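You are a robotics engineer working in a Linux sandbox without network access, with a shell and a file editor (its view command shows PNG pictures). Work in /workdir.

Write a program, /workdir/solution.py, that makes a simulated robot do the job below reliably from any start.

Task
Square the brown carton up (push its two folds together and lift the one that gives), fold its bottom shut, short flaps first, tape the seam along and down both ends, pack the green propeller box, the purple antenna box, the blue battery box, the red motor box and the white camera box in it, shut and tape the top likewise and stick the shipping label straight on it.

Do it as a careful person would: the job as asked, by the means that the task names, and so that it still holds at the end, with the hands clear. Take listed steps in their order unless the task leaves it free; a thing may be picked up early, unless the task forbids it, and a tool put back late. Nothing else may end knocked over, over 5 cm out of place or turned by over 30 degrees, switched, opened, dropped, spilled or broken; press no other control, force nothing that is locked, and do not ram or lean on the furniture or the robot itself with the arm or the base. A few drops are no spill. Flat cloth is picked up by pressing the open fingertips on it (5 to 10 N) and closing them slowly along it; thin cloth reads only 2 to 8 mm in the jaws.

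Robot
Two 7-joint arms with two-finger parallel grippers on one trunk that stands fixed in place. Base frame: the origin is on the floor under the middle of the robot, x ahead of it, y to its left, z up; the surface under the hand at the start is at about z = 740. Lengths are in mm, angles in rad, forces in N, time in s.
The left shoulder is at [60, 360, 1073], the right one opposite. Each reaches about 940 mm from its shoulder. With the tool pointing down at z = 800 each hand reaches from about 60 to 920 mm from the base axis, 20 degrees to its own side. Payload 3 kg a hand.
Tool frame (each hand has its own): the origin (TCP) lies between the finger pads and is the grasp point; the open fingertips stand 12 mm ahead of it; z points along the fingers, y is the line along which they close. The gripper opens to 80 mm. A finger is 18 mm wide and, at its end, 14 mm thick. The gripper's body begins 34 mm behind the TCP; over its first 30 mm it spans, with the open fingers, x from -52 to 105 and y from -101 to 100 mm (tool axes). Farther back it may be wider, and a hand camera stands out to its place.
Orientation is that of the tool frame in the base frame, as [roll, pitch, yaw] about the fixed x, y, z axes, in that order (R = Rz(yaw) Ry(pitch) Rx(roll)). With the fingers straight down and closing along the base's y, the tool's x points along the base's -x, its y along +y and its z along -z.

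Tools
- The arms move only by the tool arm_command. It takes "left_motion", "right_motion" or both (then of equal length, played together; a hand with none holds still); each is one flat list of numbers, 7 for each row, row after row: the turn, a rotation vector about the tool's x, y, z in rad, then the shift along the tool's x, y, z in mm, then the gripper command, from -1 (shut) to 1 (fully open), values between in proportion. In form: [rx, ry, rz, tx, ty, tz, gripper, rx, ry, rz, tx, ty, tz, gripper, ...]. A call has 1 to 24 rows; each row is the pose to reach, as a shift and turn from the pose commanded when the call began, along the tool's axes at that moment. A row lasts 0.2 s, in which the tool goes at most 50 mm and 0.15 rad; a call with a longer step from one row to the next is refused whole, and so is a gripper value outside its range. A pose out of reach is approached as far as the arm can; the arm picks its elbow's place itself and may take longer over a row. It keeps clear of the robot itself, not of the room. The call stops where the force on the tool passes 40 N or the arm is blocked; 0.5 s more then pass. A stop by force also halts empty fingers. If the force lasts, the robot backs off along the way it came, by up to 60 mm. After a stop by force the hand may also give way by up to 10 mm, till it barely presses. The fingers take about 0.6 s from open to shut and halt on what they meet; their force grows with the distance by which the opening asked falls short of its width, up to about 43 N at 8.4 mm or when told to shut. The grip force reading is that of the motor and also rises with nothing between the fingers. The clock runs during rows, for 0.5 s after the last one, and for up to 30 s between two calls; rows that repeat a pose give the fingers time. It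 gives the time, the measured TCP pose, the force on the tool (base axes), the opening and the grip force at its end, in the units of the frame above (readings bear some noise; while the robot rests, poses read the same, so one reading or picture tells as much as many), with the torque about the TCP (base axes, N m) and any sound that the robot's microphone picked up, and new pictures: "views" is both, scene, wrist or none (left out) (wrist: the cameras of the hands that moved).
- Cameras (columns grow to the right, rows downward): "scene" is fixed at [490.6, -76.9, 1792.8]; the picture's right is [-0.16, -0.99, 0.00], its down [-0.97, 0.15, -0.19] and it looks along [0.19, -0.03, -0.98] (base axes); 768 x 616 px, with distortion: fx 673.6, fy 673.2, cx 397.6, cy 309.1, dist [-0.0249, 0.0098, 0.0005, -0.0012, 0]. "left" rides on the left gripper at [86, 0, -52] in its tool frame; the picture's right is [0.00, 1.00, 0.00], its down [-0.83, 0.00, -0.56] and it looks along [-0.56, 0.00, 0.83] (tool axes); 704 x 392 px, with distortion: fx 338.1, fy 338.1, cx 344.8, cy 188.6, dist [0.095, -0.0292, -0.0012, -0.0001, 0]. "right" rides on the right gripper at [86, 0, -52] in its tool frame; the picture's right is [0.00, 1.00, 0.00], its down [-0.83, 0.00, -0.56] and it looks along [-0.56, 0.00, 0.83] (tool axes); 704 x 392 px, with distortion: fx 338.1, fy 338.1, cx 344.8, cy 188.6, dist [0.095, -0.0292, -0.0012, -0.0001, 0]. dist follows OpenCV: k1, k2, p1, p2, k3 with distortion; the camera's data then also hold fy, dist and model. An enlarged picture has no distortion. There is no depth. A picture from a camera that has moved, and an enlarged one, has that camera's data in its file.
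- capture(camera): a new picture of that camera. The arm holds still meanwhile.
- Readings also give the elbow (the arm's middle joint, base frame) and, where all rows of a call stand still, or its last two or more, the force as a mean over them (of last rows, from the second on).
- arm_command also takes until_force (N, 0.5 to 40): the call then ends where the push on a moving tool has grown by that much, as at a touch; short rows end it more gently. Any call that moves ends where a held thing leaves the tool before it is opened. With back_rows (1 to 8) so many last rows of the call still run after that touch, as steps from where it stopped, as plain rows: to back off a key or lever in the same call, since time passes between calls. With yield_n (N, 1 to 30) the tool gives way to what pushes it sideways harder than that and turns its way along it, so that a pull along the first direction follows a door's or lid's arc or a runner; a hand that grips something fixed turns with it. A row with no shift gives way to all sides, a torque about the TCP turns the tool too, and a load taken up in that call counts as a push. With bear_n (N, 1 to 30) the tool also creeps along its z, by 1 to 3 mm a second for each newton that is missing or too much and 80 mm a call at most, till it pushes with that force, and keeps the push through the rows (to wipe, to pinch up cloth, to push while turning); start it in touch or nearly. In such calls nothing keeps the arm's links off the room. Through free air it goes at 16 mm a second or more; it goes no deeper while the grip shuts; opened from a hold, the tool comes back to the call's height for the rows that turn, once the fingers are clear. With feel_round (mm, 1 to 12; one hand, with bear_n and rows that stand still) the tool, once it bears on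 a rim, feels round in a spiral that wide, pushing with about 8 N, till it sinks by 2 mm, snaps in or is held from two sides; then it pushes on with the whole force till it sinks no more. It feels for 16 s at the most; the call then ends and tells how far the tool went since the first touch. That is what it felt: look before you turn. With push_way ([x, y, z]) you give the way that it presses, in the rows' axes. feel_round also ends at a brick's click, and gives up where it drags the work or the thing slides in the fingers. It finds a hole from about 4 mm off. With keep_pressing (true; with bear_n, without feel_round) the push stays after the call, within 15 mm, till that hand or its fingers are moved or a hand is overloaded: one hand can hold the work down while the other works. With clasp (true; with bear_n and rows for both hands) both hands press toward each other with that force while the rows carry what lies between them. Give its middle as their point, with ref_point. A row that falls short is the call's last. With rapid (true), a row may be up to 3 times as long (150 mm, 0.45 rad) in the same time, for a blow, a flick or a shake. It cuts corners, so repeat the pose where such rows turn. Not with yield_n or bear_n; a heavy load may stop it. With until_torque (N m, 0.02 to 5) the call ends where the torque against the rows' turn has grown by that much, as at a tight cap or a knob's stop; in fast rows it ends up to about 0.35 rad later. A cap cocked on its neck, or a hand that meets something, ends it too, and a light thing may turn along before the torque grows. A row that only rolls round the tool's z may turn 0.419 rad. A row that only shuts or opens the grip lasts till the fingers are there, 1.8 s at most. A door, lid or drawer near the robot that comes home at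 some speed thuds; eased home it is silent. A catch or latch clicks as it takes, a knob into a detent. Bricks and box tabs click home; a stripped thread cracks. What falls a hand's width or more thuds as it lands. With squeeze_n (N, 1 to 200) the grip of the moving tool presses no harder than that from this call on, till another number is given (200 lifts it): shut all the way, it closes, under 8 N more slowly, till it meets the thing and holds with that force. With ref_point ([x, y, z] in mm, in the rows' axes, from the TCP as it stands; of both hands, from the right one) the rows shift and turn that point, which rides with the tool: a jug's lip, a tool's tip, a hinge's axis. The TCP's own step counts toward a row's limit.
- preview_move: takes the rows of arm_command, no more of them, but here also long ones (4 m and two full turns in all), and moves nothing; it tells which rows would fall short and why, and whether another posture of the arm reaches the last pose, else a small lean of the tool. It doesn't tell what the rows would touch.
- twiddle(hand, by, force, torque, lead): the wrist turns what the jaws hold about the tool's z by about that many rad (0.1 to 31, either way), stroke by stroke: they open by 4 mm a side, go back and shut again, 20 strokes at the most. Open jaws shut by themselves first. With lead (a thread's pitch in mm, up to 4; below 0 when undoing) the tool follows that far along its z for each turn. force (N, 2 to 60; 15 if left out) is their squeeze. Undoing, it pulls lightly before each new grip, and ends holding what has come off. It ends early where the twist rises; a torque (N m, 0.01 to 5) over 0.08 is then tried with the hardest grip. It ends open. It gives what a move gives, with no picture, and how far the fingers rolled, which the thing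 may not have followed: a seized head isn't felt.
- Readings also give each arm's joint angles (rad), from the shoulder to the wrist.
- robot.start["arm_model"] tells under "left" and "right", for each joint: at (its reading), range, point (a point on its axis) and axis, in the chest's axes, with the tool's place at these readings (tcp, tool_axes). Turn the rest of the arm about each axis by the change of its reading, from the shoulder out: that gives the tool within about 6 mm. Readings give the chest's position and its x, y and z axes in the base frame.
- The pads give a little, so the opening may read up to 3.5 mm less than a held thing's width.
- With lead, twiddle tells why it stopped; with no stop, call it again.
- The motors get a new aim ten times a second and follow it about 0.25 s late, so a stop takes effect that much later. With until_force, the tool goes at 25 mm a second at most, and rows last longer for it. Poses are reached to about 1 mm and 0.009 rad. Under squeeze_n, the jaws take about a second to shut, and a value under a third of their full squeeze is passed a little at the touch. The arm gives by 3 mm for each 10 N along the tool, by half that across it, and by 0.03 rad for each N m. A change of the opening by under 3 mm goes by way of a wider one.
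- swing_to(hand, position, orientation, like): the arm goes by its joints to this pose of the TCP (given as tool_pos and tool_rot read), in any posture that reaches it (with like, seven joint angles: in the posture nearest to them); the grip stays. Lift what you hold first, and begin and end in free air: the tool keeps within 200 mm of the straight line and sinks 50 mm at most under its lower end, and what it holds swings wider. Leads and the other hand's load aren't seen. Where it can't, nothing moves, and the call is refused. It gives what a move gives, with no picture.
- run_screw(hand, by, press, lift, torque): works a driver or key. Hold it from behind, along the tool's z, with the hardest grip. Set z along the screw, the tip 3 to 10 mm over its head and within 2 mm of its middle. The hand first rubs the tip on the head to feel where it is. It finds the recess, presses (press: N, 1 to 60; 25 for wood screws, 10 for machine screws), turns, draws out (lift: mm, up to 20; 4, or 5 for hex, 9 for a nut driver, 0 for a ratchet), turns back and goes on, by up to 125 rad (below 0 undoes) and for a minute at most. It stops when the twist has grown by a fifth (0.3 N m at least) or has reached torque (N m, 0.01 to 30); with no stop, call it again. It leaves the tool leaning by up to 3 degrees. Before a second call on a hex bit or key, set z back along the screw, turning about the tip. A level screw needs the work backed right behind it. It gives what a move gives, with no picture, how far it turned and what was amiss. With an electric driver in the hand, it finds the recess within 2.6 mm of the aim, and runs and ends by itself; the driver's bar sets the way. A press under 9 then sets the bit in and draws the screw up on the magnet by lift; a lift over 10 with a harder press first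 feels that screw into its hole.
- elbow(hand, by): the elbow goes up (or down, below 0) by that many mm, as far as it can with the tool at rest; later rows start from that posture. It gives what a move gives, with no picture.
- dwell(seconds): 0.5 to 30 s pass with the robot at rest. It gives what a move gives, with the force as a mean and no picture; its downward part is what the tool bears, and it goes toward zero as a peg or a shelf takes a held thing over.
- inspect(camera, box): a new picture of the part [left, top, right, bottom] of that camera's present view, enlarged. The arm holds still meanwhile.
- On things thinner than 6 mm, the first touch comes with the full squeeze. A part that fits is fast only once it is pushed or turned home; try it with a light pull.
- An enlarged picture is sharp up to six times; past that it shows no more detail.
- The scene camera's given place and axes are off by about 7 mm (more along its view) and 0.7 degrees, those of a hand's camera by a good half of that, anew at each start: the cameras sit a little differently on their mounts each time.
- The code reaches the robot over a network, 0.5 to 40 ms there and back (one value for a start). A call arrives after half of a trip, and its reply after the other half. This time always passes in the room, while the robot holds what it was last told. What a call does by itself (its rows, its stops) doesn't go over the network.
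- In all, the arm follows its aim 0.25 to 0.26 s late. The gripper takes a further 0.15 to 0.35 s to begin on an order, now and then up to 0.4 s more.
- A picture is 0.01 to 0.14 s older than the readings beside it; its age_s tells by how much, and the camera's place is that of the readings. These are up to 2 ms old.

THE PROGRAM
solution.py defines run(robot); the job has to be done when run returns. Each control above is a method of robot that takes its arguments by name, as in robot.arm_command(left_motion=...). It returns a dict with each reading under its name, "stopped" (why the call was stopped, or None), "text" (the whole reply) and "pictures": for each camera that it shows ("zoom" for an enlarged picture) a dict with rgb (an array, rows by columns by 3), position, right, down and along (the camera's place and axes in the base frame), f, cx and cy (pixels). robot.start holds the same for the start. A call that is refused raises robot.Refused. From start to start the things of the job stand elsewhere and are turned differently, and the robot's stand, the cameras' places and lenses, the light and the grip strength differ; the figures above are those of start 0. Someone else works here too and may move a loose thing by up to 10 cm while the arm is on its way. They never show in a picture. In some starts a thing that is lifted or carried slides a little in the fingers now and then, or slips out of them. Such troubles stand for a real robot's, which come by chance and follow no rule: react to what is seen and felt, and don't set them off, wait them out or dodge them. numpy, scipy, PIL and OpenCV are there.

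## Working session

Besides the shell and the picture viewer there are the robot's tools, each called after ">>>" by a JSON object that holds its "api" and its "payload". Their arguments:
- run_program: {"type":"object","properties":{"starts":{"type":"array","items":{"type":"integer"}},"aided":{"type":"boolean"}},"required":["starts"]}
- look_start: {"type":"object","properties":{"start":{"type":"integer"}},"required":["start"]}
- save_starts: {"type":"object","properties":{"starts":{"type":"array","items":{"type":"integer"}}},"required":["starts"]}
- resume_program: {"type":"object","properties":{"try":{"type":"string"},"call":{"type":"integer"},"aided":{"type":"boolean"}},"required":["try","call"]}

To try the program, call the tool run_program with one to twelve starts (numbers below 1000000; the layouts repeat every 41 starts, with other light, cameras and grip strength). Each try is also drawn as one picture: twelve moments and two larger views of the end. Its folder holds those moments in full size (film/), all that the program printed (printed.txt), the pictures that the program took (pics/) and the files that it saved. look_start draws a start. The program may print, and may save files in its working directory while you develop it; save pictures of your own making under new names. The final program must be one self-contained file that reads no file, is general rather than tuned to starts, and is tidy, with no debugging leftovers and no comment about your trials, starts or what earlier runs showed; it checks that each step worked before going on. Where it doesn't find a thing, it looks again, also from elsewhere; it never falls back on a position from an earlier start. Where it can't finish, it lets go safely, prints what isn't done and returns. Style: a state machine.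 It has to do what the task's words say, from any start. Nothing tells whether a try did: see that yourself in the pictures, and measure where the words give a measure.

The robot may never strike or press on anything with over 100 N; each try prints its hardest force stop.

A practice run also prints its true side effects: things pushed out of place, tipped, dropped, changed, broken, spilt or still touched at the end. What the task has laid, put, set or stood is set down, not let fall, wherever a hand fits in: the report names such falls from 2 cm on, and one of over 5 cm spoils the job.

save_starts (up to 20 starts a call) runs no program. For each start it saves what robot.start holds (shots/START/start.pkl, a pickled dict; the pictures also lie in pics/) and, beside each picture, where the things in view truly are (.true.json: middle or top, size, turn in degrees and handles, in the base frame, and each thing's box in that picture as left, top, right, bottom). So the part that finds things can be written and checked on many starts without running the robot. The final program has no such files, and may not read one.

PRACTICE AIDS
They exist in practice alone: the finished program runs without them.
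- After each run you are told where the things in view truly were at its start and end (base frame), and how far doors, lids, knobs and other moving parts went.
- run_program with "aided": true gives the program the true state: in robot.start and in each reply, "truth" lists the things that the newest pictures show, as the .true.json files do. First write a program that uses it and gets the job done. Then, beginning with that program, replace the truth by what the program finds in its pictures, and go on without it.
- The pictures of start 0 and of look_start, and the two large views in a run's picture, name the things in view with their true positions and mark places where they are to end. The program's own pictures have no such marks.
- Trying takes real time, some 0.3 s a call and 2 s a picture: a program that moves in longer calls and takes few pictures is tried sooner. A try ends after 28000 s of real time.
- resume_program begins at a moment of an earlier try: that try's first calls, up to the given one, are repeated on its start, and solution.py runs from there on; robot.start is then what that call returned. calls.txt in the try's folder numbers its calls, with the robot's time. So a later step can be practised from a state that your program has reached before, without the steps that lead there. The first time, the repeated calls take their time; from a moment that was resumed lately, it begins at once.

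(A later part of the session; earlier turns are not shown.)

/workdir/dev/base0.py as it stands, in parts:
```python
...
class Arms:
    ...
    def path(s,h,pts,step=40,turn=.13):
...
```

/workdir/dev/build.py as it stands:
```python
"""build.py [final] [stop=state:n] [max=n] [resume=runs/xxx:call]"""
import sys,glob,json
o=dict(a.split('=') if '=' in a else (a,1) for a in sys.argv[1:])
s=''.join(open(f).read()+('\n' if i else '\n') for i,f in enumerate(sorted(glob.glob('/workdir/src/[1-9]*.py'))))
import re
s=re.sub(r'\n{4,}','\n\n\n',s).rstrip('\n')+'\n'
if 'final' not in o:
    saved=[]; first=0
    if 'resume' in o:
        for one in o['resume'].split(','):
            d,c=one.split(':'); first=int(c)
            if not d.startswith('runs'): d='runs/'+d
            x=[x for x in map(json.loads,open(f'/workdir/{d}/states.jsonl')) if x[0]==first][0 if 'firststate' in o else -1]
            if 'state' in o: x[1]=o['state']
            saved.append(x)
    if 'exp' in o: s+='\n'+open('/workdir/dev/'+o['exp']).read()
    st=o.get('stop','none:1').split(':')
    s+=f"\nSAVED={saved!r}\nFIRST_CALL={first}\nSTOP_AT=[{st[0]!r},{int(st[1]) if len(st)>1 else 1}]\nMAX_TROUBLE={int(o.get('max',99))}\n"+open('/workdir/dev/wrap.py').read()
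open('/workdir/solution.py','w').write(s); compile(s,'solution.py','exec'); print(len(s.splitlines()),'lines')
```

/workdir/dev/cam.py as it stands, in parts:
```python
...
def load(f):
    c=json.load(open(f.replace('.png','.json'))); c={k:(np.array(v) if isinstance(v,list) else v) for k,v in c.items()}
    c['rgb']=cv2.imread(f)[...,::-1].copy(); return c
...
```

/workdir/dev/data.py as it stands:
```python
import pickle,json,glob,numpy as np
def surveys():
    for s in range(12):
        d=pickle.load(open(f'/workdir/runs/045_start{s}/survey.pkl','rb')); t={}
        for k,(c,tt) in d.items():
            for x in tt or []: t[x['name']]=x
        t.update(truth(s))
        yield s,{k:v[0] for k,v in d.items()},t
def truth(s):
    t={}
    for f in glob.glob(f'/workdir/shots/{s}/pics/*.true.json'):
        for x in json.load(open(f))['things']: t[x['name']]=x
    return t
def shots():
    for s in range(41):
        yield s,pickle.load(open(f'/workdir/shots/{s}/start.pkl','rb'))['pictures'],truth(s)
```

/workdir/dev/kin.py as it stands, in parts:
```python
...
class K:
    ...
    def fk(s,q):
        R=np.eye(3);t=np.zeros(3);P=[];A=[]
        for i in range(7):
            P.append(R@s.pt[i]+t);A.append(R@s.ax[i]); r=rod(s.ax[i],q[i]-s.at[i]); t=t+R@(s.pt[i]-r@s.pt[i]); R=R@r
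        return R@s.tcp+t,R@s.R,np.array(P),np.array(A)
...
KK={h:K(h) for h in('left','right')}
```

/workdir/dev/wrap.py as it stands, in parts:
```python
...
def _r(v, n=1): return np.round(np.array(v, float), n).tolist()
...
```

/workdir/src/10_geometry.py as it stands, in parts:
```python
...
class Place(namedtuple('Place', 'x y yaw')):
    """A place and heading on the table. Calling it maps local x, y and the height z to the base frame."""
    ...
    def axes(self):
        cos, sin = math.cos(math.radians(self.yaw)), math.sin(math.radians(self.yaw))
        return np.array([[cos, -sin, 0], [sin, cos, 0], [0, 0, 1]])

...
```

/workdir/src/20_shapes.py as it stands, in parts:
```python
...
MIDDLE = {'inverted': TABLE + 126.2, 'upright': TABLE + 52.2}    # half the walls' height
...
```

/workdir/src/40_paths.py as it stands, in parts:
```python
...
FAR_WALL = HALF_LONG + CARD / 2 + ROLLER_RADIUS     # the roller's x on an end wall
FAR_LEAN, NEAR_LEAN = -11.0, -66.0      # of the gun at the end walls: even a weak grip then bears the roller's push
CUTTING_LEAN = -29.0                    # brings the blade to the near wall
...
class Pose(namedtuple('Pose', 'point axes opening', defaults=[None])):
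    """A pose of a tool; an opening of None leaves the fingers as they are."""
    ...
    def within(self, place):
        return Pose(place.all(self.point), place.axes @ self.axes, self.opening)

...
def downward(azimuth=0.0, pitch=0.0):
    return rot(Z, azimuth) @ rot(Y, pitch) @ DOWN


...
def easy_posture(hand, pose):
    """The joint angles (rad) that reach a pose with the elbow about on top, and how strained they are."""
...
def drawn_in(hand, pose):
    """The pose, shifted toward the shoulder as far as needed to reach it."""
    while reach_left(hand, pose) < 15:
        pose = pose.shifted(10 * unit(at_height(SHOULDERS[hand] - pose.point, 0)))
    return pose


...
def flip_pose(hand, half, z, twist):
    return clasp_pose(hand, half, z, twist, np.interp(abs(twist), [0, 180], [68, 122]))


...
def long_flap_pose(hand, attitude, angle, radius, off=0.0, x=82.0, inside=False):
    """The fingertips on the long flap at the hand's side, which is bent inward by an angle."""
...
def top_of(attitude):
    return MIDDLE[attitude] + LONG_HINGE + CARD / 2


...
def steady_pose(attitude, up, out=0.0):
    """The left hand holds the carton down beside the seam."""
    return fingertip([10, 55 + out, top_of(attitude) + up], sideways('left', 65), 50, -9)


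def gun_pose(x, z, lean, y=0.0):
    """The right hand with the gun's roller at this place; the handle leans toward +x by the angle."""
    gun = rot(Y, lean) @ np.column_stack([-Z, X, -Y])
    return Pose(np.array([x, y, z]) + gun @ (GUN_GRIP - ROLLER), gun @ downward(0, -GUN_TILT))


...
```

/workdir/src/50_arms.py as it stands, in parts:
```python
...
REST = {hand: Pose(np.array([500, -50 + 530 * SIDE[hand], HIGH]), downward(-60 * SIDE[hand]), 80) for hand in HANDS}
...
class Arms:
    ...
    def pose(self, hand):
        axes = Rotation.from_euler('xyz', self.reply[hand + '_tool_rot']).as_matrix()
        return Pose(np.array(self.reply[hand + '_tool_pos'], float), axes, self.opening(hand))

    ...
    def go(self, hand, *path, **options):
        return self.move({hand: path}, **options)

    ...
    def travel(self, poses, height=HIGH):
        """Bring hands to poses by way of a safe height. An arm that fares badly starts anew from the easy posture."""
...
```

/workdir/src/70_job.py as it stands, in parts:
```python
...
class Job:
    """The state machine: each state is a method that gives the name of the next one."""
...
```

```bash
cd /workdir; for r in 069_start7 069_start36 069_start20 069_start28; do echo == $r; a=$(grep -m1 'STATE flip' runs/$r/log.txt | awk '{print $4}'); b=$(grep -m1 'STATE pack' runs/$r/log.txt | awk '{print $4}'); b=${b:-999}; [ $b -gt $((a+24)) ] && b=$((a+24)); awk -v a=$a -v b=$b '$1 ~ /^[0-9]+$/ && $1>a && $1<=b && $3!="capture"' runs/$r/log.txt | sed -E 's/, /,/g; s/ \| R \[[^q]*q\[[^]]*\]//; s/ F\[[^]]*\] o[0-9.]+//; s/ t[0-9]+ / /; s/TEXT//; s/hand OOR: row[^(]*//g; s/>travel:[0-9]+>travel:[0-9]+/>tr/' | cut -c1-200; done
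```

```text
== 069_start7
202  flip:2001>carry:1675>tr>rise:1211 | L [619.2,20.5,1109.5] q[0.21,0.26,0.26,1.69,0.4,1.14,-1.52]
203  flip:2001>carry:1675>tr | L [447.6,-11.3,962.7] q[0.18,0.04,0.59,2.42,2.56,0.37,-2.74]
204  flip:2001>carry:1676>both:1666 | L [462.6,-36.6,851.0] q[0.26,0.41,0.46,2.3,2.78,0.51,-3.15]
205  flip:2001>carry:1677>both:1666 | L [469.0,-45.7,852.5] q[0.28,0.43,0.46,2.26,2.78,0.49,-3.15]
206  flip:2001>carry:1678>both:1666 | L [479.2,-62.6,851.4] q[0.3,0.47,0.45,2.18,2.77,0.44,-3.15]
207  flip:2001>carry:1682>both:1666 | L [527.1,-48.4,925.6] q[-0.28,0.61,0.82,2.18,1.87,0.87,-0.48]
208  flip:2001>carry:1682>both:1666 | L [479.5,-59.3,825.1] q[-0.08,0.69,0.75,2.23,2.74,0.66,-0.31]
209  flip:2001>carry:1683>both:1666 | L [479.9,-59.4,819.4] q[-0.08,0.71,0.74,2.23,2.74,0.68,-0.32]
210  flip:2001>carry:1685>both:1666 | L [454.8,-15.9,847.3] q[-0.2,0.54,0.81,2.41,2.7,0.71,-0.22]
211  flip:2001>carry:1686>both:1666 | L [527.4,83.5,1016.8] q[-0.7,0.11,0.98,2.35,1.44,1.04,0.8]
212  assess:1817>locate_carton:1563>pictures_from:1529>tr>rise:1211 | L [526.9,83.1,1040.3] q[-0.71,0.03,0.98,2.35,1.46,1.11,0.85]
213  assess:1817>locate_carton:1563>pictures_from:1529>tr | L [525.7,114.6,1023.4] q[-0.74,0.06,0.93,2.38,1.43,1.15,0.78]
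216  spread:2008>tr>rise:1211 | L [525.5,114.7,1038.8] q[-0.74,0.01,0.92,2.38,1.44,1.19,0.82]
217  spread:2008>tr | L [495.5,-91.6,1002.7] q[-0.04,0.32,1.0,2.25,1.05,-0.14,1.84]
218  spread:2009>both:1188 | L [497.3,-92.8,950.6] q[-0.11,0.61,1.13,2.22,1.02,-0.37,1.69]
219  spread:2010>both:1188 | L [496.7,-91.8,919.3] q[-0.13,0.75,1.14,2.23,0.91,-0.48,1.7]
220  spread:2011>both:1188 | L [456.9,-24.6,882.9] q[-0.3,0.74,1.11,2.54,0.44,-0.58,2.09]  left (row 10: joint 6,7 at its end (1 is at the shoulder); short by 12.0 mm and 0.0 rad)
221  spread:2011>both:1188 | L [456.7,-23.4,875.5] q[-0.28,0.74,1.1,2.54,0.44,-0.58,2.08]  left (row 1: joint 6,7 at its end (1 is at the shoulder); short by 9.0 mm and 0.017 rad)
222  let_go:1710>withdraw:1696 | (l F[-1.0,2.0,5.0])
223  let_go:1710>withdraw:1696 | L [448.7,-8.0,902.4] q[-0.42,0.7,1.25,2.6,0.53,-0.55,2.02]
224  let_go:1710>unload:1703>grip:1200
225  let_go:1710>unload:1703>grip:1200 | L [449.1,-7.7,902.3] q[-0.43,0.7,1.24,2.6,0.53,-0.55,2.02]
== 069_start36
227  flip:2001>carry:1675>tr>rise:1211 | L [645.3,-81.8,1109.9] q[0.02,0.7,0.81,1.22,-0.06,1.29,-1.34]
228  flip:2001>carry:1675>tr | L [473.3,-73.8,962.8] q[-0.51,1.08,1.48,2.41,0.68,-0.55,-1.69]
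229  flip:2001>carry:1675>tr>rise:1211 | L [474.0,-74.9,1109.5] q[-0.85,0.49,1.83,2.35,0.99,-0.1,-1.5]
230 swing_to flip:2001>carry:1675>tr>swing:1266 | L [500.5,480.3,1160.0] q[-0.26,-0.32,-0.0,2.19,-0.0,1.28,-1.31]
231  flip:2001>carry:1675>tr | L [472.4,-75.1,963.4] q[0.56,0.19,0.25,2.25,2.2,0.41,-2.52]
232 elbow flip:2001>carry:1675>tr  right 
233  flip:2001>carry:1676>both:1666 | L [483.3,-101.8,851.0] q[0.61,0.5,0.18,2.1,2.39,0.5,-2.78]
234  flip:2001>carry:1677>both:1666 | L [486.2,-114.3,851.7] q[0.63,0.52,0.18,2.05,2.39,0.47,-2.77]
235  flip:2001>carry:1678>both:1666 | L [492.7,-132.0,852.1] q[0.65,0.56,0.19,1.99,2.38,0.44,-2.75]
236  flip:2001>carry:1682>both:1666 | L [516.8,-135.5,925.4] q[0.18,0.58,0.51,2.05,2.09,0.92,-0.46]
237  flip:2001>carry:1682>both:1666 | L [469.0,-149.5,853.4] q[1.31,0.58,-0.44,2.1,2.86,0.73,0.4]  left (row 12: joint 5 at its end (1 is at the shoulder); short by 9.0 mm and 0.0 rad)
238  let_go:1710>unclasp:1693 | L [469.4,-148.5,828.5] q[0.97,0.59,-0.1,2.07,2.87,0.72,0.19]  left (row 7: joint 5 at its end (1 is at the shoulder); short by 7.0 mm and 0.017 rad) STOP stopped in row
239  let_go:1710>withdraw:1696
240  let_go:1710>withdraw:1696 | L [458.5,-129.3,848.4] q[1.08,0.51,-0.21,2.17,2.86,0.74,0.24]
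241  let_go:1710>unload:1703>grip:1200
242  let_go:1710>unload:1703>grip:1200 | L [458.8,-129.1,848.4] q[1.08,0.51,-0.21,2.17,2.86,0.74,0.24]
243  let_go:1710>travel:1238>rise:1211 | L [458.4,-128.4,1109.8] q[1.05,0.03,-0.12,2.09,2.49,0.18,0.6]
244  let_go:1710>travel:1243 | L [494.2,406.9,1107.9] q[0.28,-0.45,-0.44,2.43,0.09,1.04,-0.98]
245  let_go:1710>travel:1243 | L [500.1,479.0,1107.9] q[0.24,-0.34,-0.46,2.3,-0.16,1.15,-1.18]
246  assess:1817>locate_carton:1563>pictures_from:1529>tr | L [524.9,-44.5,1157.1] q[0.66,0.07,-0.01,1.81,0.25,1.1,-1.0]
249  spread:2008>tr | L [484.8,-183.2,1001.6] q[0.49,0.37,0.4,2.15,-0.14,-0.13,-3.23]
250  spread:2009>both:1188 | L [482.8,-183.4,951.8] q[0.58,0.47,0.31,2.14,-0.16,-0.23,-3.22]
== 069_start20
200  flip:2001>carry:1675>tr>rise:1211 | L [663.1,-25.9,1109.5] q[-0.02,0.58,0.68,1.34,0.08,1.24,-1.39]
201  flip:2001>carry:1675>tr | L [488.7,-37.2,962.4] q[-0.27,0.3,1.03,2.24,2.42,0.25,-2.85]
202 elbow flip:2001>carry:1675>tr  right 
203  flip:2001>carry:1676>both:1666 | L [501.2,-61.8,850.2] q[0.08,0.58,0.65,2.1,2.6,0.37,-3.17]
204  flip:2001>carry:1677>both:1666 | L [507.7,-72.7,851.1] q[0.15,0.58,0.59,2.07,2.6,0.37,-3.13]
205  flip:2001>carry:1678>both:1666 | L [516.1,-91.3,852.4] q[0.19,0.62,0.57,1.99,2.58,0.33,-3.12]
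206  flip:2001>carry:1682>both:1666 | L [551.8,-79.4,926.0] q[-0.39,0.87,1.04,2.04,1.74,0.61,-0.5]
207  flip:2001>carry:1682>both:1666 | L [512.9,-85.5,825.4] q[-0.18,0.89,0.87,2.03,2.59,0.47,-0.36]
208  flip:2001>carry:1683>both:1666 | L [513.0,-85.1,819.5] q[-0.17,0.9,0.86,2.03,2.58,0.48,-0.37]
209  flip:2001>carry:1685>both:1666 | L [491.4,-39.2,848.7] q[-0.34,0.77,0.96,2.22,2.56,0.5,-0.32]
210  flip:2001>carry:1686>both:1666 | L [551.3,53.3,1017.2] q[-0.95,0.54,1.38,2.28,1.13,0.65,0.94]
211  assess:1817>locate_carton:1563>pictures_from:1529>tr>rise:1211 | L [550.1,53.1,1039.9] q[-1.02,0.49,1.45,2.28,1.15,0.69,0.98]
212  assess:1817>locate_carton:1563>pictures_from:1529>tr | L [547.9,83.1,1023.4] q[-1.09,0.52,1.44,2.32,1.15,0.72,0.9]
215  spread:2008>tr>rise:1211 | L [547.6,84.6,1040.3] q[-1.14,0.48,1.5,2.32,1.16,0.74,0.94]
216  spread:2008>tr | L [527.3,-118.8,1000.1] q[0.1,0.38,0.82,2.13,0.88,-0.02,1.88]
217  spread:2009>both:1188 | L [527.6,-118.3,952.9] q[0.07,0.54,0.88,2.1,0.96,-0.13,1.72]
218  spread:2010>both:1188 | L [528.9,-117.4,920.2] q[0.01,0.68,0.95,2.09,0.93,-0.24,1.65]
219  spread:2011>both:1188 | L [494.1,-43.4,858.5] q[-0.32,0.96,1.18,2.34,0.68,-0.51,1.59]
220  spread:2011>both:1188 | L [479.5,-11.8,973.0] q[-0.65,0.53,1.5,2.48,0.92,-0.23,1.66]
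221  spread:2013>locate_carton:1563>pictures_from:1529>tr>rise:1211 | L [477.5,-13.6,1040.0] q[-1.1,0.26,1.93,2.47,0.97,0.04,1.79]
222 swing_to spread:2013>locate_carton:1563>pictures_from:1529>tr>swing:1266 | L [499.8,480.6,1159.8] q[-0.26,-0.33,-0.01,2.19,0.0,1.28,-1.31]
223  spread:2013>locate_carton:1563>pictures_from:1529>tr | L [550.5,84.0,1022.3] q[-0.02,0.12,0.26,2.28,1.47,1.13,0.81]
== 069_start28
277  flip:2001>carry:1675>tr>rise:1211 | L [631.2,45.7,1109.7] q[0.1,0.27,0.34,1.68,0.37,1.16,-1.56]
278  flip:2001>carry:1675>tr | L [459.7,25.3,963.2] q[0.09,-0.02,0.59,2.5,2.34,0.45,-2.6]
279  flip:2001>carry:1676>both:1666 | L [474.5,-2.7,848.2] q[0.13,0.4,0.52,2.34,2.61,0.52,-3.08]
280  flip:2001>carry:1677>both:1666 | L [481.6,-12.6,852.3] q[0.14,0.42,0.52,2.3,2.62,0.5,-3.08]
281  flip:2001>carry:1678>both:1666 | L [490.3,-29.2,851.7] q[0.18,0.45,0.5,2.23,2.63,0.47,-3.09]
282  flip:2001>carry:1682>both:1666 | L [538.4,-18.1,926.3] q[-0.27,0.56,0.73,2.2,1.83,0.95,-0.44]
283  flip:2001>carry:1682>both:1666 | L [493.5,-30.4,825.7] q[-0.09,0.64,0.7,2.26,2.65,0.68,-0.2]
284  flip:2001>carry:1683>both:1666 | L [493.0,-30.8,819.1] q[-0.1,0.67,0.7,2.26,2.65,0.69,-0.23]
285  flip:2001>carry:1685>both:1666 | L [467.1,14.3,848.4] q[-0.22,0.48,0.77,2.45,2.6,0.73,-0.13]
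286  flip:2001>carry:1686>both:1666 | L [538.6,110.8,1016.2] q[-0.56,0.1,0.77,2.34,1.4,1.1,0.8]
287  assess:1817>locate_carton:1563>pictures_from:1529>tr>rise:1211 | L [538.4,110.8,1039.8] q[-0.57,0.04,0.76,2.34,1.41,1.15,0.85]
288  assess:1817>locate_carton:1563>pictures_from:1529>tr | L [538.4,145.3,1024.7] q[-0.6,0.08,0.71,2.35,1.37,1.21,0.78]
291  spread:2008>tr>rise:1211 | L [538.5,146.3,1040.5] q[-0.61,0.03,0.71,2.35,1.37,1.24,0.82]
292  spread:2008>tr | L [510.4,-61.1,1000.8] q[-0.24,0.35,1.16,2.26,1.13,-0.13,1.68]
293  spread:2009>both:1188 | L [511.6,-61.4,951.1] q[-0.26,0.62,1.21,2.26,1.04,-0.33,1.58]
294  spread:2010>both:1188 | L [510.7,-60.8,920.2] q[-0.27,0.77,1.22,2.26,0.94,-0.44,1.58]
295  spread:2011>both:1188 | L [470.3,12.7,851.9] q[-0.38,0.81,1.04,2.57,0.26,-0.57,2.09]  left (row 13: joint 6,7 at its end (1 is at the shoulder); short by 12.0 mm and 0.0 rad)
296  spread:2011>both:1188 | L [454.4,40.2,971.2] q[-0.91,0.57,1.7,2.66,0.86,-0.33,1.75]
297  spread:2013>locate_carton:1563>pictures_from:1529>tr>rise:1211 | L [456.2,39.5,1039.5] q[-1.56,0.33,2.35,2.62,1.01,-0.0,1.81]
298 swing_to spread:2013>locate_carton:1563>pictures_from:1529>tr>swing:1266 | L [499.4,480.1,1160.2] q[-0.27,-0.33,0.0,2.19,0.0,1.28,-1.32]
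299  spread:2013>locate_carton:1563>pictures_from:1529>tr | L [541.7,143.9,1021.7] q[-0.09,0.07,0.2,2.34,1.39,1.23,0.79]
```

```bash
cd /workdir; cat > dev/x3.py <<'E'
def exp(self):
    arms=self.arms
    arms.travel(REST)
    arms.go('right',Pose(REST['right'].point,downward(0,-19)))
    def preview(hand,poses):
        start=arms.pose(hand); n=[]
        for row in poses:
            n+=[*Rotation.from_matrix(start.axes.T@row.axes).as_rotvec(),*(row.point-start.point)@start.axes,-.45]
        try: t=self.robot._r.preview_move(**{hand+'_motion':[float(x) for x in n]})['text']
        except self.robot.Refused as e: t='REF '+str(e)
        return t
    out=open('prev.txt','w')
    for yaw in (0,10,20):
        for x in (502,526,550,574):
            for y in (-245,-200,-155,-110,-65):
                for att in MIDDLE:
                    pl=Place(x,y,yaw); R=lambda x,up,lean,y=0: gun_pose(x,top_of(att)+up,lean,y).within(pl)
                    P=[drawn_in('right',R(70,70,0,-150)),R(FAR_WALL+20,35,FAR_LEAN),R(FAR_WALL+16,-50,FAR_LEAN),R(FAR_WALL,12,FAR_LEAN),R(99,12,0),R(10,12,0),R(-25,12,-14),R(-50,12,-28),R(-76,12,-40),R(-102,12,-50),R(-131,12,-60),R(-131,-7,NEAR_LEAN),R(-FAR_WALL,-50,NEAR_LEAN),R(-FAR_WALL-4,-50,CUTTING_LEAN),R(-FAR_WALL-30,-50,CUTTING_LEAN),R(-FAR_WALL-40,40,-20)]
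                    print(repr((x,y,yaw,att,preview('right',P))),file=out,flush=True)
    raise _Stop
Job.exp=exp
E
python dev/build.py resume=054_start25:16 state=exp max=0 exp=x3.py
```

```text
2259 lines
```

>>> {"api": "resume_program", "payload": {"try": "runs/054_start25", "call": 16}}

```text
start 25: the program ran to its end; ended at 28 s after 125 calls; force stops 0; side effects: none; picture: runs/070_start25/film.png
truly, at the start (base frame, mm): brown carton middle [521.0, -53.0, 742.0], turned 160.0 degrees; green propeller box middle [531.0, 246.0, 752.0], turned 179.0 degrees; brown carton inside top [536.0, -11.0, 818.0], turned 160.0 degrees; purple antenna box middle [724.0, 223.0, 753.0], turned 169.0 degrees; blue battery box middle [739.0, 62.0, 756.0], turned -18.0 degrees; red motor box middle [649.0, 125.0, 757.0], turned 49.0 degrees; white camera box middle [465.0, 178.0, 756.0], turned -42.0 degrees; shipping label middle [845.0, 167.0, 815.0], turned -100.0 degrees; brown carton left top flap middle [521.0, -143.0, 748.0], turned to 0.0 degrees (shut 90.0, open 0.0); red tape gun middle [620.0, -342.0, 769.0], turned 1.0 degrees; brown carton left wall middle [550.0, -63.0, 748.0], turned to 2.0 degrees (shut 90.0, open 0.0); brown carton front top flap middle [491.0, -137.0, 742.0], turned to 0.0 degrees (shut 90.0, open 0.0); folded orange t-shirt middle [685.0, 453.0, 792.0], turned -90.0 degrees; brown carton left bottom flap middle [578.0, 17.0, 748.0], turned to 0.0 degrees (shut 90.0, open 0.0); folded orange t-shirt middle [685.0, 448.0, 771.0], turned -89.0 degrees; brown carton front bottom flap middle [551.0, 31.0, 742.0], turned to 0.0 degrees (shut 90.0, open 0.0)
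truly, at the end (base frame, mm): green propeller box middle [531.0, 246.0, 752.0], turned 179.0 degrees; brown carton inside top [536.0, -11.0, 818.0], turned 160.0 degrees; purple antenna box middle [724.0, 223.0, 753.0], turned 169.0 degrees; blue battery box middle [739.0, 62.0, 756.0], turned -18.0 degrees; red motor box middle [649.0, 125.0, 757.0], turned 49.0 degrees; white camera box middle [465.0, 178.0, 756.0], turned -42.0 degrees; shipping label middle [845.0, 167.0, 815.0], turned -100.0 degrees; folded orange t-shirt middle [685.0, 453.0, 792.0], turned -90.0 degrees; folded orange t-shirt middle [685.0, 448.0, 771.0], turned -89.0 degrees; folded orange t-shirt middle [685.0, 454.0, 750.0], turned -91.0 degrees; red tape gun middle [620.0, -342.0, 769.0], turned 1.0 degrees
truly, parts that move: brown carton left top flap turns from 90 (shut) to 0 (open) degrees: 0 at the start, 0 to 0 on the way, 0 at the end; brown carton left wall turns from 90 (shut) to 0 (open) degrees: 2 at the start, 2 to 2 on the way, 2 at the end; brown carton front top flap turns from 90 (shut) to 0 (open) degrees: 0 at the start, 0 to 0 on the way, 0 at the end; brown carton left bottom flap turns from 90 (shut) to 0 (open) degrees: 0 at the start, 0 to 0 on the way, 0 at the end; brown carton front bottom flap turns from 90 (shut) to 0 (open) degrees: 0 at the start, 0 to 0 on the way, 0 at the end; brown carton back bottom flap turns from 90 (shut) to 0 (open) degrees: 0 at the start, 0 to 0 on the way, 0 at the end; brown carton back top flap turns from 90 (shut) to 0 (open) degrees: 0 at the start, 0 to 0 on the way, 0 at the end; brown carton right bottom flap turns from 90 (shut) to 0 (open) degrees: -0 at the start, -0 to -0 on the way, -0 at the end
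end t 25 calls 21
```

```bash
cd /workdir; python - <<'E'
import re
L=[eval(l) for l in open('runs/070_start25/prev.txt')]
print(L[0][4][:700]); print(L[-1][4][:400])
D={}
for x,y,yaw,att,t in L:
    ms=re.findall(r'row (\d+): ([^;]*);[^0-9]*([0-9.]+) mm',t)
    D[x,y,yaw,att]='ok' if not ms else '%s%s:%d'%(ms[0][0],{'the arm would meet the other arm':'O'}.get(ms[0][1],re.sub(r'joint |at its end.*|the arm would meet | ','',ms[0][1])[:6]),max(float(m[2]) for m in ms))
for yaw in (0,10,20):
    print('yaw',yaw)
    for x in (502,526,550,574): print(x,'  '.join('%-22s'%('/'.join(D[x,y,yaw,a] for a in ('inverted','upright'))) for y in (-245,-200,-155,-110,-65)))
E
```

```text
right hand would fall short: row 10, 11, 12, 13, 14, 15, 16 (row 10: joint 4 at its end (1 is at the shoulder); short by 53.0 mm and 0.192 rad; another posture of the arm reaches the last pose)
every row is in reach
yaw 0
502 104:53/94:13            94:11/94:21             94:12/94:19             11therob:56/10therob:28  11therob:35/10therob:6
526 104:36/104:45           104:47/104:55           104:47/104:52           11therob:41/10therob:7  11therob:19/11therob:28
550 104:18/104:23           104:28/104:31           104:26/104:27           11therob:23/11therob:40  12therob:39/11therob:17
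574 114:53/114:54           104:7/104:8             104:4/104:5             11therob:6/ok           ok/ok                 
yaw 10
502 11therob:42/10therob:5  10therob:8/104:35       104:36/104:45           104:38/104:43           104:27/104:27         
526 11therob:21/11therob:28  114:43/104:7            104:16/104:21           104:18/104:20           104:7/104:8           
550 12therob:33/ok          114:18/114:35           114:50/114:52           114:52/114:52           114:42/114:41         
574 ok/ok                   114:6/ok                114:27/114:25           114:30/114:26           114:18/114:15         
yaw 20
502 ok/ok                   12therob:17/ok          11therob:24/11therob:33  114:52/114:56           114:56/114:57         
526 ok/ok                   ok/ok                   12therob:35/ok          114:24/114:25           114:33/114:32         
550 ok/ok                   ok/ok                   ok/ok                   12therob:16/ok          114:8/ok              
574 ok/ok                   ok/ok                   ok/ok                   ok/ok                   ok/ok                 
```

```bash
cd /workdir; a=$(grep -m1 'TROUBLE' runs/069_start33/log.txt -n | cut -d: -f1); grep -n 'TROUBLE\|MOVE' runs/069_start33/log.txt | cut -c1-200; sed -n "$((a-14)),$((a+3))p" runs/069_start33/log.txt | sed -E 's/, /,/g; s/ F\[[^]]*\] o[0-9.]+//; s/ t[0-9]+ / /; s/TEXT//; s/hand OOR: row[^(]*//g; s/>travel:[0-9]+>travel:[0-9]+/>tr/' | cut -c1-260; echo; grep -h 'forearm on\|outside' runs/069_start20/log.txt | head -3 | cut -c1-600
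```

```text
54:   MOVE purple left True [481.0, 182.1, 765.0] [405.0, 200.0, 0.0] cpu 1.1
83:   MOVE blue left True [592.0, 31.4, 771.0] [605.0, 25.0, 0.0] cpu 0.7
112:   MOVE red left True [474.9, 22.3, 773.0] [380.0, 50.0, 45.0] cpu 1.4
140:   MOVE green left False [641.6, 190.8, 778.4] [612.6, 122.3, -0.7] cpu 1.2
516:TROUBLE pack OutOfReach('the left hand fell 170 mm short')
535:TROUBLE pack OutOfReach('the left hand fell 181 mm short')
554:TROUBLE pack OutOfReach('the left hand fell 179 mm short')
573:TROUBLE pack OutOfReach('the left hand fell 159 mm short')
STATE pack call 330 t 629
331  pack:2020>pictures_from:1529>tr>rise:1211 | L [567.0,-211.0,1040.2] q[0.73,0.79,0.21,0.97,-0.16,1.38,1.35] | R [523.6,-458.0,1039.3] F[-0.1,0.2,-0.7] o80.2 q[-0.09,0.24,-0.52,2.07,0.99,1.82,0.64]
332  pack:2020>pictures_from:1529>tr | L [553.9,-188.3,1006.2] q[0.55,0.83,0.34,1.03,0.12,1.45,1.22] | R [525.7,-455.6,1022.3] F[-0.6,1.0,-1.2] o80.2 q[-0.05,0.28,-0.56,2.08,1.01,1.81,0.61]
333 capture pack:2020>pictures_from:1530>look:739>capture:732 left
334 capture pack:2020>pictures_from:1530>look:739>capture:732 right
     fit upright [525.2,-200.4,25.0] [1.0,-1.0,-71.0,-70.0] skew -2.4 ev 0.57 rad 0 cpu 1.7
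   FIT upr [525.2,-200.4,25.0] [0,-1,-71,-69] sk-2 ev 0.57 cpu 2 true y25 mid[527.0,-200.0] bbf=90.2 btf=-70.3 bw=92.6 fbf=90.3 ftf=-71.7 lbf=92.5 lw=87.4 rbf=90 rw=87.4
   area_inside green 3168
335  pack:2035>reach_for:1604>tr>rise:1211 | L [553.3,-188.5,1041.8] q[0.56,0.83,0.34,0.94,0.12,1.53,1.24]
336  pack:2035>reach_for:1604>tr | L [365.4,151.0,1039.6] q[0.47,-0.69,0.22,2.89,-0.17,0.63,-1.85]
337  pack:2035>reach_for:1604>tr | L [335.2,201.6,1009.2] q[1.32,-1.18,-0.78,3.03,-1.26,1.13,-1.71]  left (row 5: the arm would meet the robot's body; short by 10.0 mm and 0.0 rad)
338  pack:2035>reach_for:1604>tr>rise:1211 | L [333.6,203.4,1038.2] q[1.34,-1.23,-0.7,3.0,-1.17,1.21,-1.76]
339 swing_to pack:2035>reach_for:1604>tr>swing:1266 | L [500.2,480.0,1160.4] q[-0.25,-0.32,-0.01,2.19,-0.0,1.28,-1.31]
340  pack:2035>reach_for:1604>tr | L [335.2,201.4,999.2] q[-0.29,-1.71,1.27,3.03,1.38,1.26,-3.33]  left (row 17: joint 2,4 at its end (1 is at the shoulder); short by 43.0 mm and 0.0 rad)
TROUBLE pack OutOfReach('the left hand fell 170 mm short')
341  let_go:1710>withdraw:1696 | R [527.2,-478.0,1041.5] q[-0.08,0.29,-0.58,2.02,0.99,1.87,0.63]
342  let_go:1710>withdraw:1696 | L [323.7,202.8,1032.0] q[-0.25,-1.68,1.1,3.02,1.18,1.25,-3.29]
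343  let_go:1710>unload:1703>grip:1200 | R [526.9,-478.2,1041.4] q[-0.08,0.29,-0.58,2.02,0.99,1.87,0.63]

235 t458  pack:2039>pick_up:1619 | L [753.5, 42.7, 782.9] F[1.0, 0.1, 0.1] o60.0 q[0.45, 1.19, 0.12, 0.93, -0.58, 1.2, -0.7] TEXT the left forearm leant on something, up to 46 N // hardest press of base, trunk or arm so far: 46 N STOP stopped in row 6 (left hand): the arm was blocked (forearm on something outside); the commanded pose is now th
TROUBLE pack Trouble('stopped in row 6 (left hand): the arm was blocked (forearm on something outside); the commanded pose is now the measured one')
```

```bash
cd /workdir; export OMP_NUM_THREADS=1; python - <<'E'
import sys; sys.path.insert(0,'/workdir/dev')
from lib import *
for s in ((514,-230,30),(526,-215,20),(538,-200,25),(526,-140,30),(550,-170,25),(538,-110,30),(538,-185,20),(550,-155,20),(550,-170,10)):
    p=Place(*s); out=[]
    for pose in (flip_pose('left',78,MIDDLE['upright']+21,0),flip_pose('left',78,MIDDLE['inverted']-21,-180),flip_pose('left',138,MIDDLE['inverted']+90,-180),long_flap_pose('left','upright',0,68,20,x=0,inside=True),long_flap_pose('left','upright',90,45),steady_pose('upright',0)):
        q,st=easy_posture('left',pose.within(p)); out.append('%s %.2f'%(np.round(q[4:],2),st))
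    print(s,' | '.join(out))
E
```

```text
(514, -230, 30) [2.3  0.55 0.99] 0.61 | [ 2.26  0.34 -2.24] 0.35 | [ 2.31  0.27 -2.34] 0.21 | [1.93 0.02 1.19] 0.00 | [2.28 0.48 0.79] 0.28 | [2.29 0.44 0.89] 0.42
(526, -215, 20) [2.53 0.79 0.29] 0.23 | [ 2.28  0.51 -2.54] 0.09 | [ 2.16  0.44 -2.44] 0.01 | [1.63 0.21 1.3 ] 0.02 | [2.24 0.6  0.59] 0.02 | [2.32 0.62 0.59] 0.15
(538, -200, 25) [2.61 0.78 0.29] 0.36 | [ 2.28  0.48 -2.44] 0.19 | [ 2.32  0.39 -2.54] 0.02 | [1.79 0.15 1.19] 0.01 | [2.3  0.58 0.59] 0.07 | [2.32 0.58 0.69] 0.26
(526, -140, 30) [2.72 0.86 0.18] 0.45 | [ 2.34  0.52 -2.44] 0.32 | [ 2.29  0.39 -2.44] 0.12 | [2.03 0.13 0.99] 0.01 | [2.34 0.64 0.59] 0.20 | [2.31 0.61 0.79] 0.41
(550, -170, 25) [2.55 0.81 0.29] 0.29 | [ 2.31  0.52 -2.54] 0.13 | [ 2.27  0.44 -2.54] 0.02 | [1.75 0.19 1.19] 0.01 | [2.33 0.61 0.49] 0.04 | [2.35 0.63 0.59] 0.21
(538, -110, 30) [2.65 0.88 0.18] 0.37 | [ 2.29  0.55 -2.44] 0.27 | [ 2.31  0.44 -2.54] 0.05 | [1.99 0.18 0.99] 0.02 | [2.36 0.67 0.49] 0.13 | [2.6  0.69 0.29] 0.31
(538, -185, 20) [2.47 0.82 0.29] 0.18 | [ 2.31  0.55 -2.64] 0.03 | [ 2.11  0.49 -2.44] 0.00 | [1.69 0.25 1.19] 0.00 | [2.19 0.64 0.59] 0.01 | [2.35 0.66 0.49] 0.10
(550, -155, 20) [2.41 0.85 0.29] 0.13 | [ 2.26  0.59 -2.64] 0.01 | [ 2.05  0.53 -2.44] 0.01 | [1.65 0.29 1.19] 0.02 | [2.15 0.68 0.59] 0.01 | [2.3  0.69 0.49] 0.04
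(550, -170, 10) [2.15 0.89 0.39] 0.03 | [ 2.    0.67 -2.54] 0.01 | [ 1.78  0.67 -2.34] 0.02 | [1.48 0.43 1.19] 0.00 | [1.92 0.76 0.69] 0.03 | [2.05 0.77 0.59] 0.02
```

```bash
cd /workdir; export OMP_NUM_THREADS=1; grep -n -B12 -A3 -m1 'forearm on' runs/069_start20/log.txt | sed -E 's/, /,/g; s/ t[0-9]+ / /; s/TEXT//; s/hand OOR: row[^(]*//g; s/>travel:[0-9]+>travel:[0-9]+/>tr/' | cut -c1-230; python - <<'E'
exec(open('/workdir/dev/kin.py').read())
t,R,P,A=KK['left'].fk([0.45, 1.19, 0.12, 0.93, -0.58, 1.2, -0.7]); print(np.round(t),np.round(R,2),np.round(P))
print(pickle.load(open('/workdir/dev/lay.pkl','rb'))[20])
E
```

```text
374-     fit upright [554.2,-168.7,25.1] [-1.0,0.0,-71.0,-69.0] skew -2.4 ev 0.56 rad 0 cpu 1.6
375-   FIT upr [554.2,-168.7,25.1] [0,0,-71,-69] sk-2 ev 0.56 cpu 2 true y25 mid[552.0,-169.5] bbf=90.2 btf=-70.9 bw=92.6 fbf=90.3 ftf=-71.2 lbf=92.5 lw=87.4 rbf=90.2 rw=87.4
376-230  pack:2035>reach_for:1604>tr>rise:1211 | L [579.7,-156.1,1039.6] F[-0.6,-0.6,-1.2] o79.9 q[0.56,0.8,0.23,0.97,0.19,1.54,1.15]
377-231  pack:2035>reach_for:1604>tr | L [745.9,26.5,828.6] F[-0.3,-0.1,-0.1] o60.0 q[0.48,1.13,0.14,0.92,-0.57,1.29,-0.72]
378-232 capture pack:2035>reach_for:1605>find:1594>look:739>capture:732 left
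379-     sure [747.0,97.0,93.6] e0.61 c0.72 s0.76
380-     sure [747.0,97.0,93.6] e0.61 c0.72 s0.76
381-     sure [747.0,97.0,93.6] e0.61 c0.72 s0.76
382-     sure [747.0,97.0,93.6] e0.61 c0.72 s0.76
383-   REC green True [747.0,97.0,93.6] err [-0.0,-5.0,0.6] cpu 0.3 true ([747.0,102.0,752.0],-87.0,0)
384-233  pack:2039>pick_up:1617 | L [747.1,33.6,797.4] F[-0.2,-0.2,-0.7] o60.0 q[0.47,1.18,0.13,0.9,-0.57,1.26,-0.71]
385-234  pack:2039>pick_up:1618 | L [747.1,39.2,788.2] F[0.0,0.3,0.5] o60.0 q[0.46,1.18,0.13,0.93,-0.58,1.23,-0.71]
386:235  pack:2039>pick_up:1619 | L [753.5,42.7,782.9] F[1.0,0.1,0.1] o60.0 q[0.45,1.19,0.12,0.93,-0.58,1.2,-0.7]  the left forearm leant on something,up to 46 N // hardest press of base,trunk or arm so far: 46 N STOP stopped in r
387-TROUBLE pack Trouble('stopped in row 6 (left hand): the arm was blocked (forearm on something outside); the commanded pose is now the measured one')
388-236  let_go:1710>withdraw:1696 | R [552.2,-450.8,1041.6] F[0.5,-0.3,0.2] o79.9 q[0.02,0.31,-0.62,2.0,1.06,1.85,0.66]  hardest press of base,trunk or arm so far: 46 N
389-237  let_go:1710>withdraw:1696 | L [750.6,31.9,816.1] F[-0.6,-0.7,-0.4] o60.0 q[0.47,1.14,0.13,0.94,-0.57,1.24,-0.71]  hardest press of base,trunk or arm so far: 46 N
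[755.  49. 781.] [[-0.13  0.99  0.11]
 [ 0.91  0.07  0.41]
 [ 0.39  0.15 -0.91]] [[  60.  360. 1073.]
 [  60.  360. 1073.]
 [ 324.  232. 1190.]
 [ 347.  210. 1114.]
 [ 667.   21.  986.]
 [ 667.   21.  986.]
 [ 743.    8.  871.]]
{'dx': 150.0, 'dy': -5.0, 'edge': 390.0, 'board': (np.float64(952.9699999999999), np.float64(-202.85999999999999), np.float64(-1.8391306012208957)), 'gun': (np.float64(757.805), np.float64(-498.675), np.float64(4.440879861837678)), 'feeder': (873.0, 104.0, 7.0), 'shirts': (785.0, 348.0, 0), 'flat': (np.float64(687.3825377473124), np.float64(-226.95431202643218), -2.0), 'green': (804.0, 122.0, -88.0), 'purple': (680.0, 88.0, 7.0), 'blue': (771.0, 11.0, -2.0), 'red': (563.0, 6.0, 181.0), 'white': (669.0, 180.0, 261.0)}
```

```bash
cd /workdir; awk '$1 ~ /^[0-9]+$/ {n=$1} n>=243 && n<=285' runs/069_start20/log.txt | grep -v '^     fit\|let_go' | sed -E 's/, /,/g; s/ t[0-9]+ / /; s/ q\[[^]]*\]//g; s/TEXT.*46 N//; s/hand OOR: row[^(]*//g; s/>travel:[0-9]+>travel:[0-9]+/>tr/' | cut -c1-170; grep -h 'REC\| rec ' runs/069_*/log.txt | awk '{print $2,$0}' | sed -E 's/^([a-z]+).* err (\[[^]]*\]).*/\1 \2/' | sort | awk '{k=$1; $1=""; a[k]=a[k] $0} END {for (k in a) print k, a[k]}' | sed 's/, /,/g' | cut -c1-900
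```

```text
243 capture pack:2020>pictures_from:1530>look:739>capture:732 left
244 capture pack:2020>pictures_from:1530>look:739>capture:732 right
   FIT upr [554.4,-168.9,24.8] [0,0,-70,98] sk-3 ev 0.56 cpu 2 true y24 mid[552.5,-169.5] bbf=90.2 btf=-70.6 bw=92.6 fbf=90.3 ftf=-71 lbf=92.5 lw=87.4 rbf=90.1 rw=87.4
245  pack:2035>reach_for:1604>tr>rise:1211 | L [582.2,-155.8,1039.1] F[-0.1,-0.4,-0.6] o79.9 
246  pack:2035>reach_for:1604>tr | L [739.2,20.6,828.3] F[-0.1,-0.5,0.3] o60.4 
247 capture pack:2035>reach_for:1605>find:1594>look:739>capture:732 left
     sure [747.1,102.1,93.6] e0.69 c0.63 s0.71
     sure [747.1,102.1,93.6] e0.69 c0.63 s0.71
     sure [747.1,102.1,93.6] e0.69 c0.63 s0.71
     sure [747.1,102.1,93.6] e0.69 c0.63 s0.71
     rec green True [747.1,102.1,93.6] err [0.1,0.1,0.6] cpu 0.3 true ([747.0,102.0,752.0],-87.0,0)
248  pack:2039>pick_up:1617 | L [747.4,40.9,798.0] F[-0.2,1.3,-1.7] o60.4 
249  pack:2039>pick_up:1618 | L [747.5,42.9,786.5] F[-0.2,-0.8,-0.2] o60.4 
250  pack:2039>pick_up:1619 | L [756.2,51.2,775.7] F[-0.1,-0.7,0.4] o60.4 
251  pack:2039>pick_up:1621>grip:1200 | L [756.7,51.5,775.1] F[1.0,-0.5,0.0] o0.0 
TROUBLE pack Trouble('the fingers shut to 0 mm instead of 36 mm')
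STATE pack call 257 t 501
258  pack:2020>pictures_from:1529>tr | L [586.0,-154.8,1008.1] F[0.4,0.6,-0.1] o79.7 | R [554.9,-425.2,1021.8] F[0.0,-0.1,-0.3] o79.9 
259 capture pack:2020>pictures_from:1530>look:739>capture:732 left
260 capture pack:2020>pictures_from:1530>look:739>capture:732 right
   FIT upr [554.6,-171.2,24.4] [0,0,-70,99] sk-2 ev 0.58 cpu 2 true y24 mid[553.5,-171.0] bbf=90.2 btf=-70.6 bw=92.6 fbf=90.3 ftf=-71 lbf=92.5 lw=87.4 rbf=90.1 rw=87.4
261  pack:2035>reach_for:1604>tr>rise:1211 | L [578.6,-146.1,1039.4] F[-0.1,-0.5,-0.6] o79.7 
262  pack:2035>reach_for:1604>tr | L [743.4,21.8,829.0] F[0.1,-0.4,-0.7] o60.4 
263 capture pack:2035>reach_for:1605>find:1594>look:739>capture:732 left
     sure [762.1,114.7,102.6] e0.21 c0.26 s0.65
     sure [767.3,116.0,106.2] e0.66 c0.56 s0.64
     sure [767.3,116.0,106.2] e0.66 c0.56 s0.64
     sure [767.3,116.0,106.2] e0.66 c0.56 s0.64
     rec green True [767.3,116.0,106.2] err [0.3,1.0,0.2] cpu 0.4 true ([767.0,115.0,752.0],-74.0,0)
STATE pack call 263 t 514
264  pack:2020>pictures_from:1529>tr>rise:1211 | L [724.5,30.1,1039.6] F[0.0,0.6,-1.0] o60.4 | R [554.6,-424.1,1039.9] F[0.3,-0.5,0.0] o79.9 
265  pack:2020>pictures_from:1529>tr | L [584.7,-155.2,1009.8] F[-0.1,0.1,-0.7] o80.1 | R [554.2,-425.5,1022.5] F[-0.1,0.5,-0.3] o79.9 
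266 capture pack:2020>pictures_from:1530>look:739>capture:732 left
267 capture pack:2020>pictures_from:1530>look:739>capture:732 right
   FIT upr [555.0,-170.8,24.5] [0,0,-70,98] sk-2 ev 0.57 cpu 2 true y24 mid[553.5,-171.0] bbf=90.2 btf=-70.6 bw=92.6 fbf=90.3 ftf=-71 lbf=92.5 lw=87.4 rbf=90.1 rw=87.4
   MOVE green left False [761.8,122.0,778.4] [799.7,102.6,106.2] cpu 0.8
268  pack:2033>rearrange:1647>rest:1614>tr>rise:1211 | R [553.3,-424.8,1039.3] F[0.8,-0.3,0.9] o79.9 
269  pack:2033>rearrange:1647>rest:1614>tr | R [501.1,-579.9,1111.7] F[0.4,0.0,0.7] o79.9 
270  pack:2033>rearrange:1648>reach_for:1604>tr>rise:1211 | L [577.9,-149.2,1039.3] F[0.3,0.3,-1.4] o80.1 
271  pack:2033>rearrange:1648>reach_for:1604>tr | L [734.5,100.7,1037.7] F[0.6,-0.1,-0.2] o3.3 
272  pack:2033>rearrange:1648>reach_for:1604>tr | L [741.3,110.2,842.1] F[-0.5,0.1,-1.0] o3.3 
273 capture pack:2033>rearrange:1648>reach_for:1605>find:1594>look:739>capture:732 left
     sure [768.1,115.1,106.3] e0.68 c0.96 s1.00
     sure [768.1,115.1,106.3] e0.68 c0.96 s1.00
     sure [768.1,115.1,106.3] e0.68 c0.96 s1.00
     sure [768.1,115.1,106.3] e0.68 c0.96 s1.00
     rec green True [768.1,115.1,106.3] err [1.1,0.1,0.3] cpu 0.2 true ([767.0,115.0,752.0],-74.0,0)
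274  pack:2033>rearrange:1658>press_and_slide:1637 | L [762.6,120.6,789.9] F[0.1,0.1,-0.3] o3.3 
275  pack:2033>rearrange:1658>press_and_slide:1638>touch:1191 | L [761.6,120.2,778.6] F[-0.1,0.1,0.3] o3.3  STOP stopped in row 6 (left hand): the force on the tool chang
276  pack:2033>rearrange:1658>press_and_slide:1641>bear:1196 | L [794.3,109.1,778.5] F[-2.1,0.2,4.7] o3.6 
277  pack:2033>rearrange:1658>press_and_slide:1642 | L [793.2,108.6,805.2] F[-0.5,0.6,-0.5] o3.3 
278  pack:2033>rearrange:1660 | L [767.7,93.4,864.0] F[0.5,-0.8,0.9] o80.2 
279 capture pack:2033>rearrange:1661>find:1594>look:739>capture:732 left
     sure [798.8,104.8,107.5] e0.59 c0.97 s1.00
     sure [798.8,104.8,107.5] e0.59 c0.97 s1.00
     sure [798.8,104.8,107.5] e0.59 c0.97 s1.00
     sure [798.8,104.8,107.5] e0.59 c0.97 s1.00
     rec green True [798.8,104.8,107.5] err [0.8,-0.2,0.5] cpu 0.2 true ([798.0,105.0,752.0],-73.0,0)
STATE pack call 279 t 545
280  pack:2020>pictures_from:1529>tr>rise:1211 | L [767.1,93.5,1040.4] F[-0.3,-1.0,-0.9] o80.2 
281  pack:2020>pictures_from:1529>tr | L [587.0,-141.0,1038.5] F[-0.6,0.1,-0.2] o80.2 | R [552.4,-431.1,1043.1] F[-0.7,0.8,0.8] o79.9 
282  pack:2020>pictures_from:1529>tr | L [585.5,-156.8,1008.5] F[-0.3,-1.2,1.3] o80.2 | R [553.8,-425.8,1024.0] F[-0.2,-0.1,0.4] o79.9 
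283 capture pack:2020>pictures_from:1530>look:739>capture:732 left
284 capture pack:2020>pictures_from:1530>look:739>capture:732 right
   FIT upr [555.0,-171.6,24.5] [0,0,-70,98] sk-2 ev 0.58 cpu 2 true y24 mid[553.5,-171.0] bbf=90.2 btf=-70.6 bw=92.6 fbf=90.3 ftf=-71 lbf=92.5 lw=87.4 rbf=90.1 rw=87.4
285  pack:2035>reach_for:1604>tr>rise:1211 | L [578.3,-150.5,1039.5] F[-0.4,0.7,-0.1] o80.2 
gun  [-0.1,0.2,-0.1] [-0.1,1.3,-0.4] [-0.2,1.5,0.2] [-0.3,1.3,0.1] [-0.3,1.4,-0.0] [-0.6,2.8,0.9] [-0.8,0.7,0.3] [-1.0,0.3,-0.0] [-1.1,1.1,0.9] [-1.2,0.7,-0.2] [-1.2,0.8,0.6] [-1.2,2.7,0.7] [-1.4,0.1,0.5] [-1.4,1.1,0.3] [-1.5,1.2,-0.1] [-5.6,2.7,0.0] [0.0,0.2,0.5] [0.8,-0.1,0.2] [1.1,0.4,-0.2] [2.7,7.5,1.8] [999.0] [999.0] [999.0] [999.0] [999.0] [999.0]
feeder  [-0.3,0.1,0.1] [-0.3,1.1,-0.3] [-0.6,1.9,-0.4] [-0.8,0.2,0.4] [-1.0,-1.5,-0.4] [0.3,-0.4,0.1] [1.3,0.5,-0.3] [2.4,-0.0,-0.7] [3.6,1.5,-0.1]
purple  [-0.1,-0.8,0.9] [-0.1,-1.1,-0.6] [-0.1,0.0,-0.5] [-0.1,0.3,0.5] [-0.1,0.6,0.0] [-0.2,-0.5,0.1] [-0.2,1.2,-0.0] [-0.3,2.2,-0.2] [-0.4,-0.7,0.2] [-0.5,-0.1,0.5] [-0.5,-0.3,-0.2] [-0.7,-1.1,-0.1] [-1.1,0.8,-0.2] [-1.3,-0.1,-0.2] [-1.5,-0.8,-0.2] [0.0,-0.6,0.2] [0.2,-0.4,0.0] [0.2,0.2,-0.1] [0.3,0.5,-0.4] [0.5,-0.2,0.4] [0.5,-0.5,0.5] [0.5,0.2,0.1] [0.6,0.0,0.3] [0.7,-1.0,0.4] [0.7,0.4,0.1] [0.7,0.7,0.4] [0.7,1.3,0.3] [0.8,-0.2,-0.1] [1.0,0.1,0.7] [1.2,-0.6,-0.7]
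red  [-0.3,0.3,-0.2] [-0.4,-0.4,-0.2] [-0.4,-1.1,0.0] [-0.4,0.1,-0.5] [-0.4,0.7,0.4] [-0.5,-0.1,-0.0] [-0.5,-1.3,1.3] [-0.5,0.1,0.0] [-0.5,0.8,0.3] [-0.6,-1.1,0.0] [-0.6,-1.2,-0.5] [-0.7,2.1,-0.5] [-0.8,-1.1,0.2] [-0.8,0.2,-0.5] [-1.1,0.1,0.0] [-1.1,0.3,0.0] [-1.3,1.0,-0.0] [-1.7,-0.1,0.4] [-2.0,-0.6,-0.6] [0.0,0.0,0.3] [0.1,0.6,0.2] [0.2,0.4,0.0] [0.6,-0.6,0.1] [0.9,0.1,-1.0] [1.9,0.3,-1.0]
white  [-0.1,-0.6,1.1] [-0.3,-1.0,0.7] [-0.5,-1.2,0.6] [-0.5,0.7,0.0] [-0.5,0.9,0.0] [-0.6,-0.2,0.0] [-0.6,0.7,-0.3] [-0.8,0.4,0.4] [-0.9,0.7,0.0] [-1.0,-0.1,0.1] [-1.2,-0.1,-1.6] [-1.2,0.0,-0.2] [0.1,-1.4,0.0] [0.3,0.4,-0.2] [0.3,0.5,-1.3] [0.4,-0.5,0.6] [0.5,-0.3,0.9] [0.8,1.0,0.4] [1.6,-0.3,1.1]
green  [-0.0,-0.0,0.1] [-0.0,-5.0,0.6] [-0.1,-0.4,-0.5] [-0.1,-0.5,-0.3] [-0.1,-0.7,0.1] [-0.3,0.4,-0.3] [-0.3,0.6,0.2] [-0.4,-0.1,-0.3] [-0.4,0.6,0.6] [-0.5,-0.6,0.4] [-0.7,-0.3,0.0] [-0.9,-0.4,-0.8] [-1.0,0.0,0.4] [-1.0,1.1,0.1] [-1.1,0.3,-0.1] [-1.5,-1.1,0.0] [-1.6,3.7,1.6] [-1.8,-1.4,-0.5] [0.1,-0.3,-0.3] [0.1,0.1,0.6] [0.2,0.3,0.0] [0.3,-0.6,0.9] [0.3,1.0,0.2] [0.4,-1.0,0.4] [0.4,0.2,-0.3] [0.5,-0.9,0.2] [0.5,0.3,-0.5] [0.6,0.7,0.3] [0.8,-0.2,0.5] [0.8,-1.0,0.1] [0.8,0.7,0.5] [0.9,0.3,-0.1] [1.1,0.1,0.3] [1.1,1.2,0.2] [999.0]
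blue  [-0.1,0.7,-0.3] [-0.3,-0.6,0.1] [-0.3,0.6,-0.4] [-0.4,-0.1,-0.7] [-0.5,-0.2,0.5] [-0.5,0.4,-0.0] [-0.6,0.3,-0.5] [-0.7,0.3,0.9] [-0.7,2.8,-0.4] [-0.9,-0.5,0.1] [-1.1,-0.5,-0.2] [-1.2,-0.3,-0.6] [-1.5,-0.6,-0.7] [-2.5,1.2,0.2] [-4.9,3.8,0.2] [0.0,0.6,-0.5] [0.1,0.1,-0.3] [0.2,-0.3,0.1] [0.2,0.2,-0.3] [0.4,-0.1,0.0] [0.4,-0.8,0.1] [0.5,-0.4,-0.2] [0.5,-0.4,0.4] [0.9,1.5,-0.1] [1.0,0.4,0.8] [1.3,-0.2,0.4]
```

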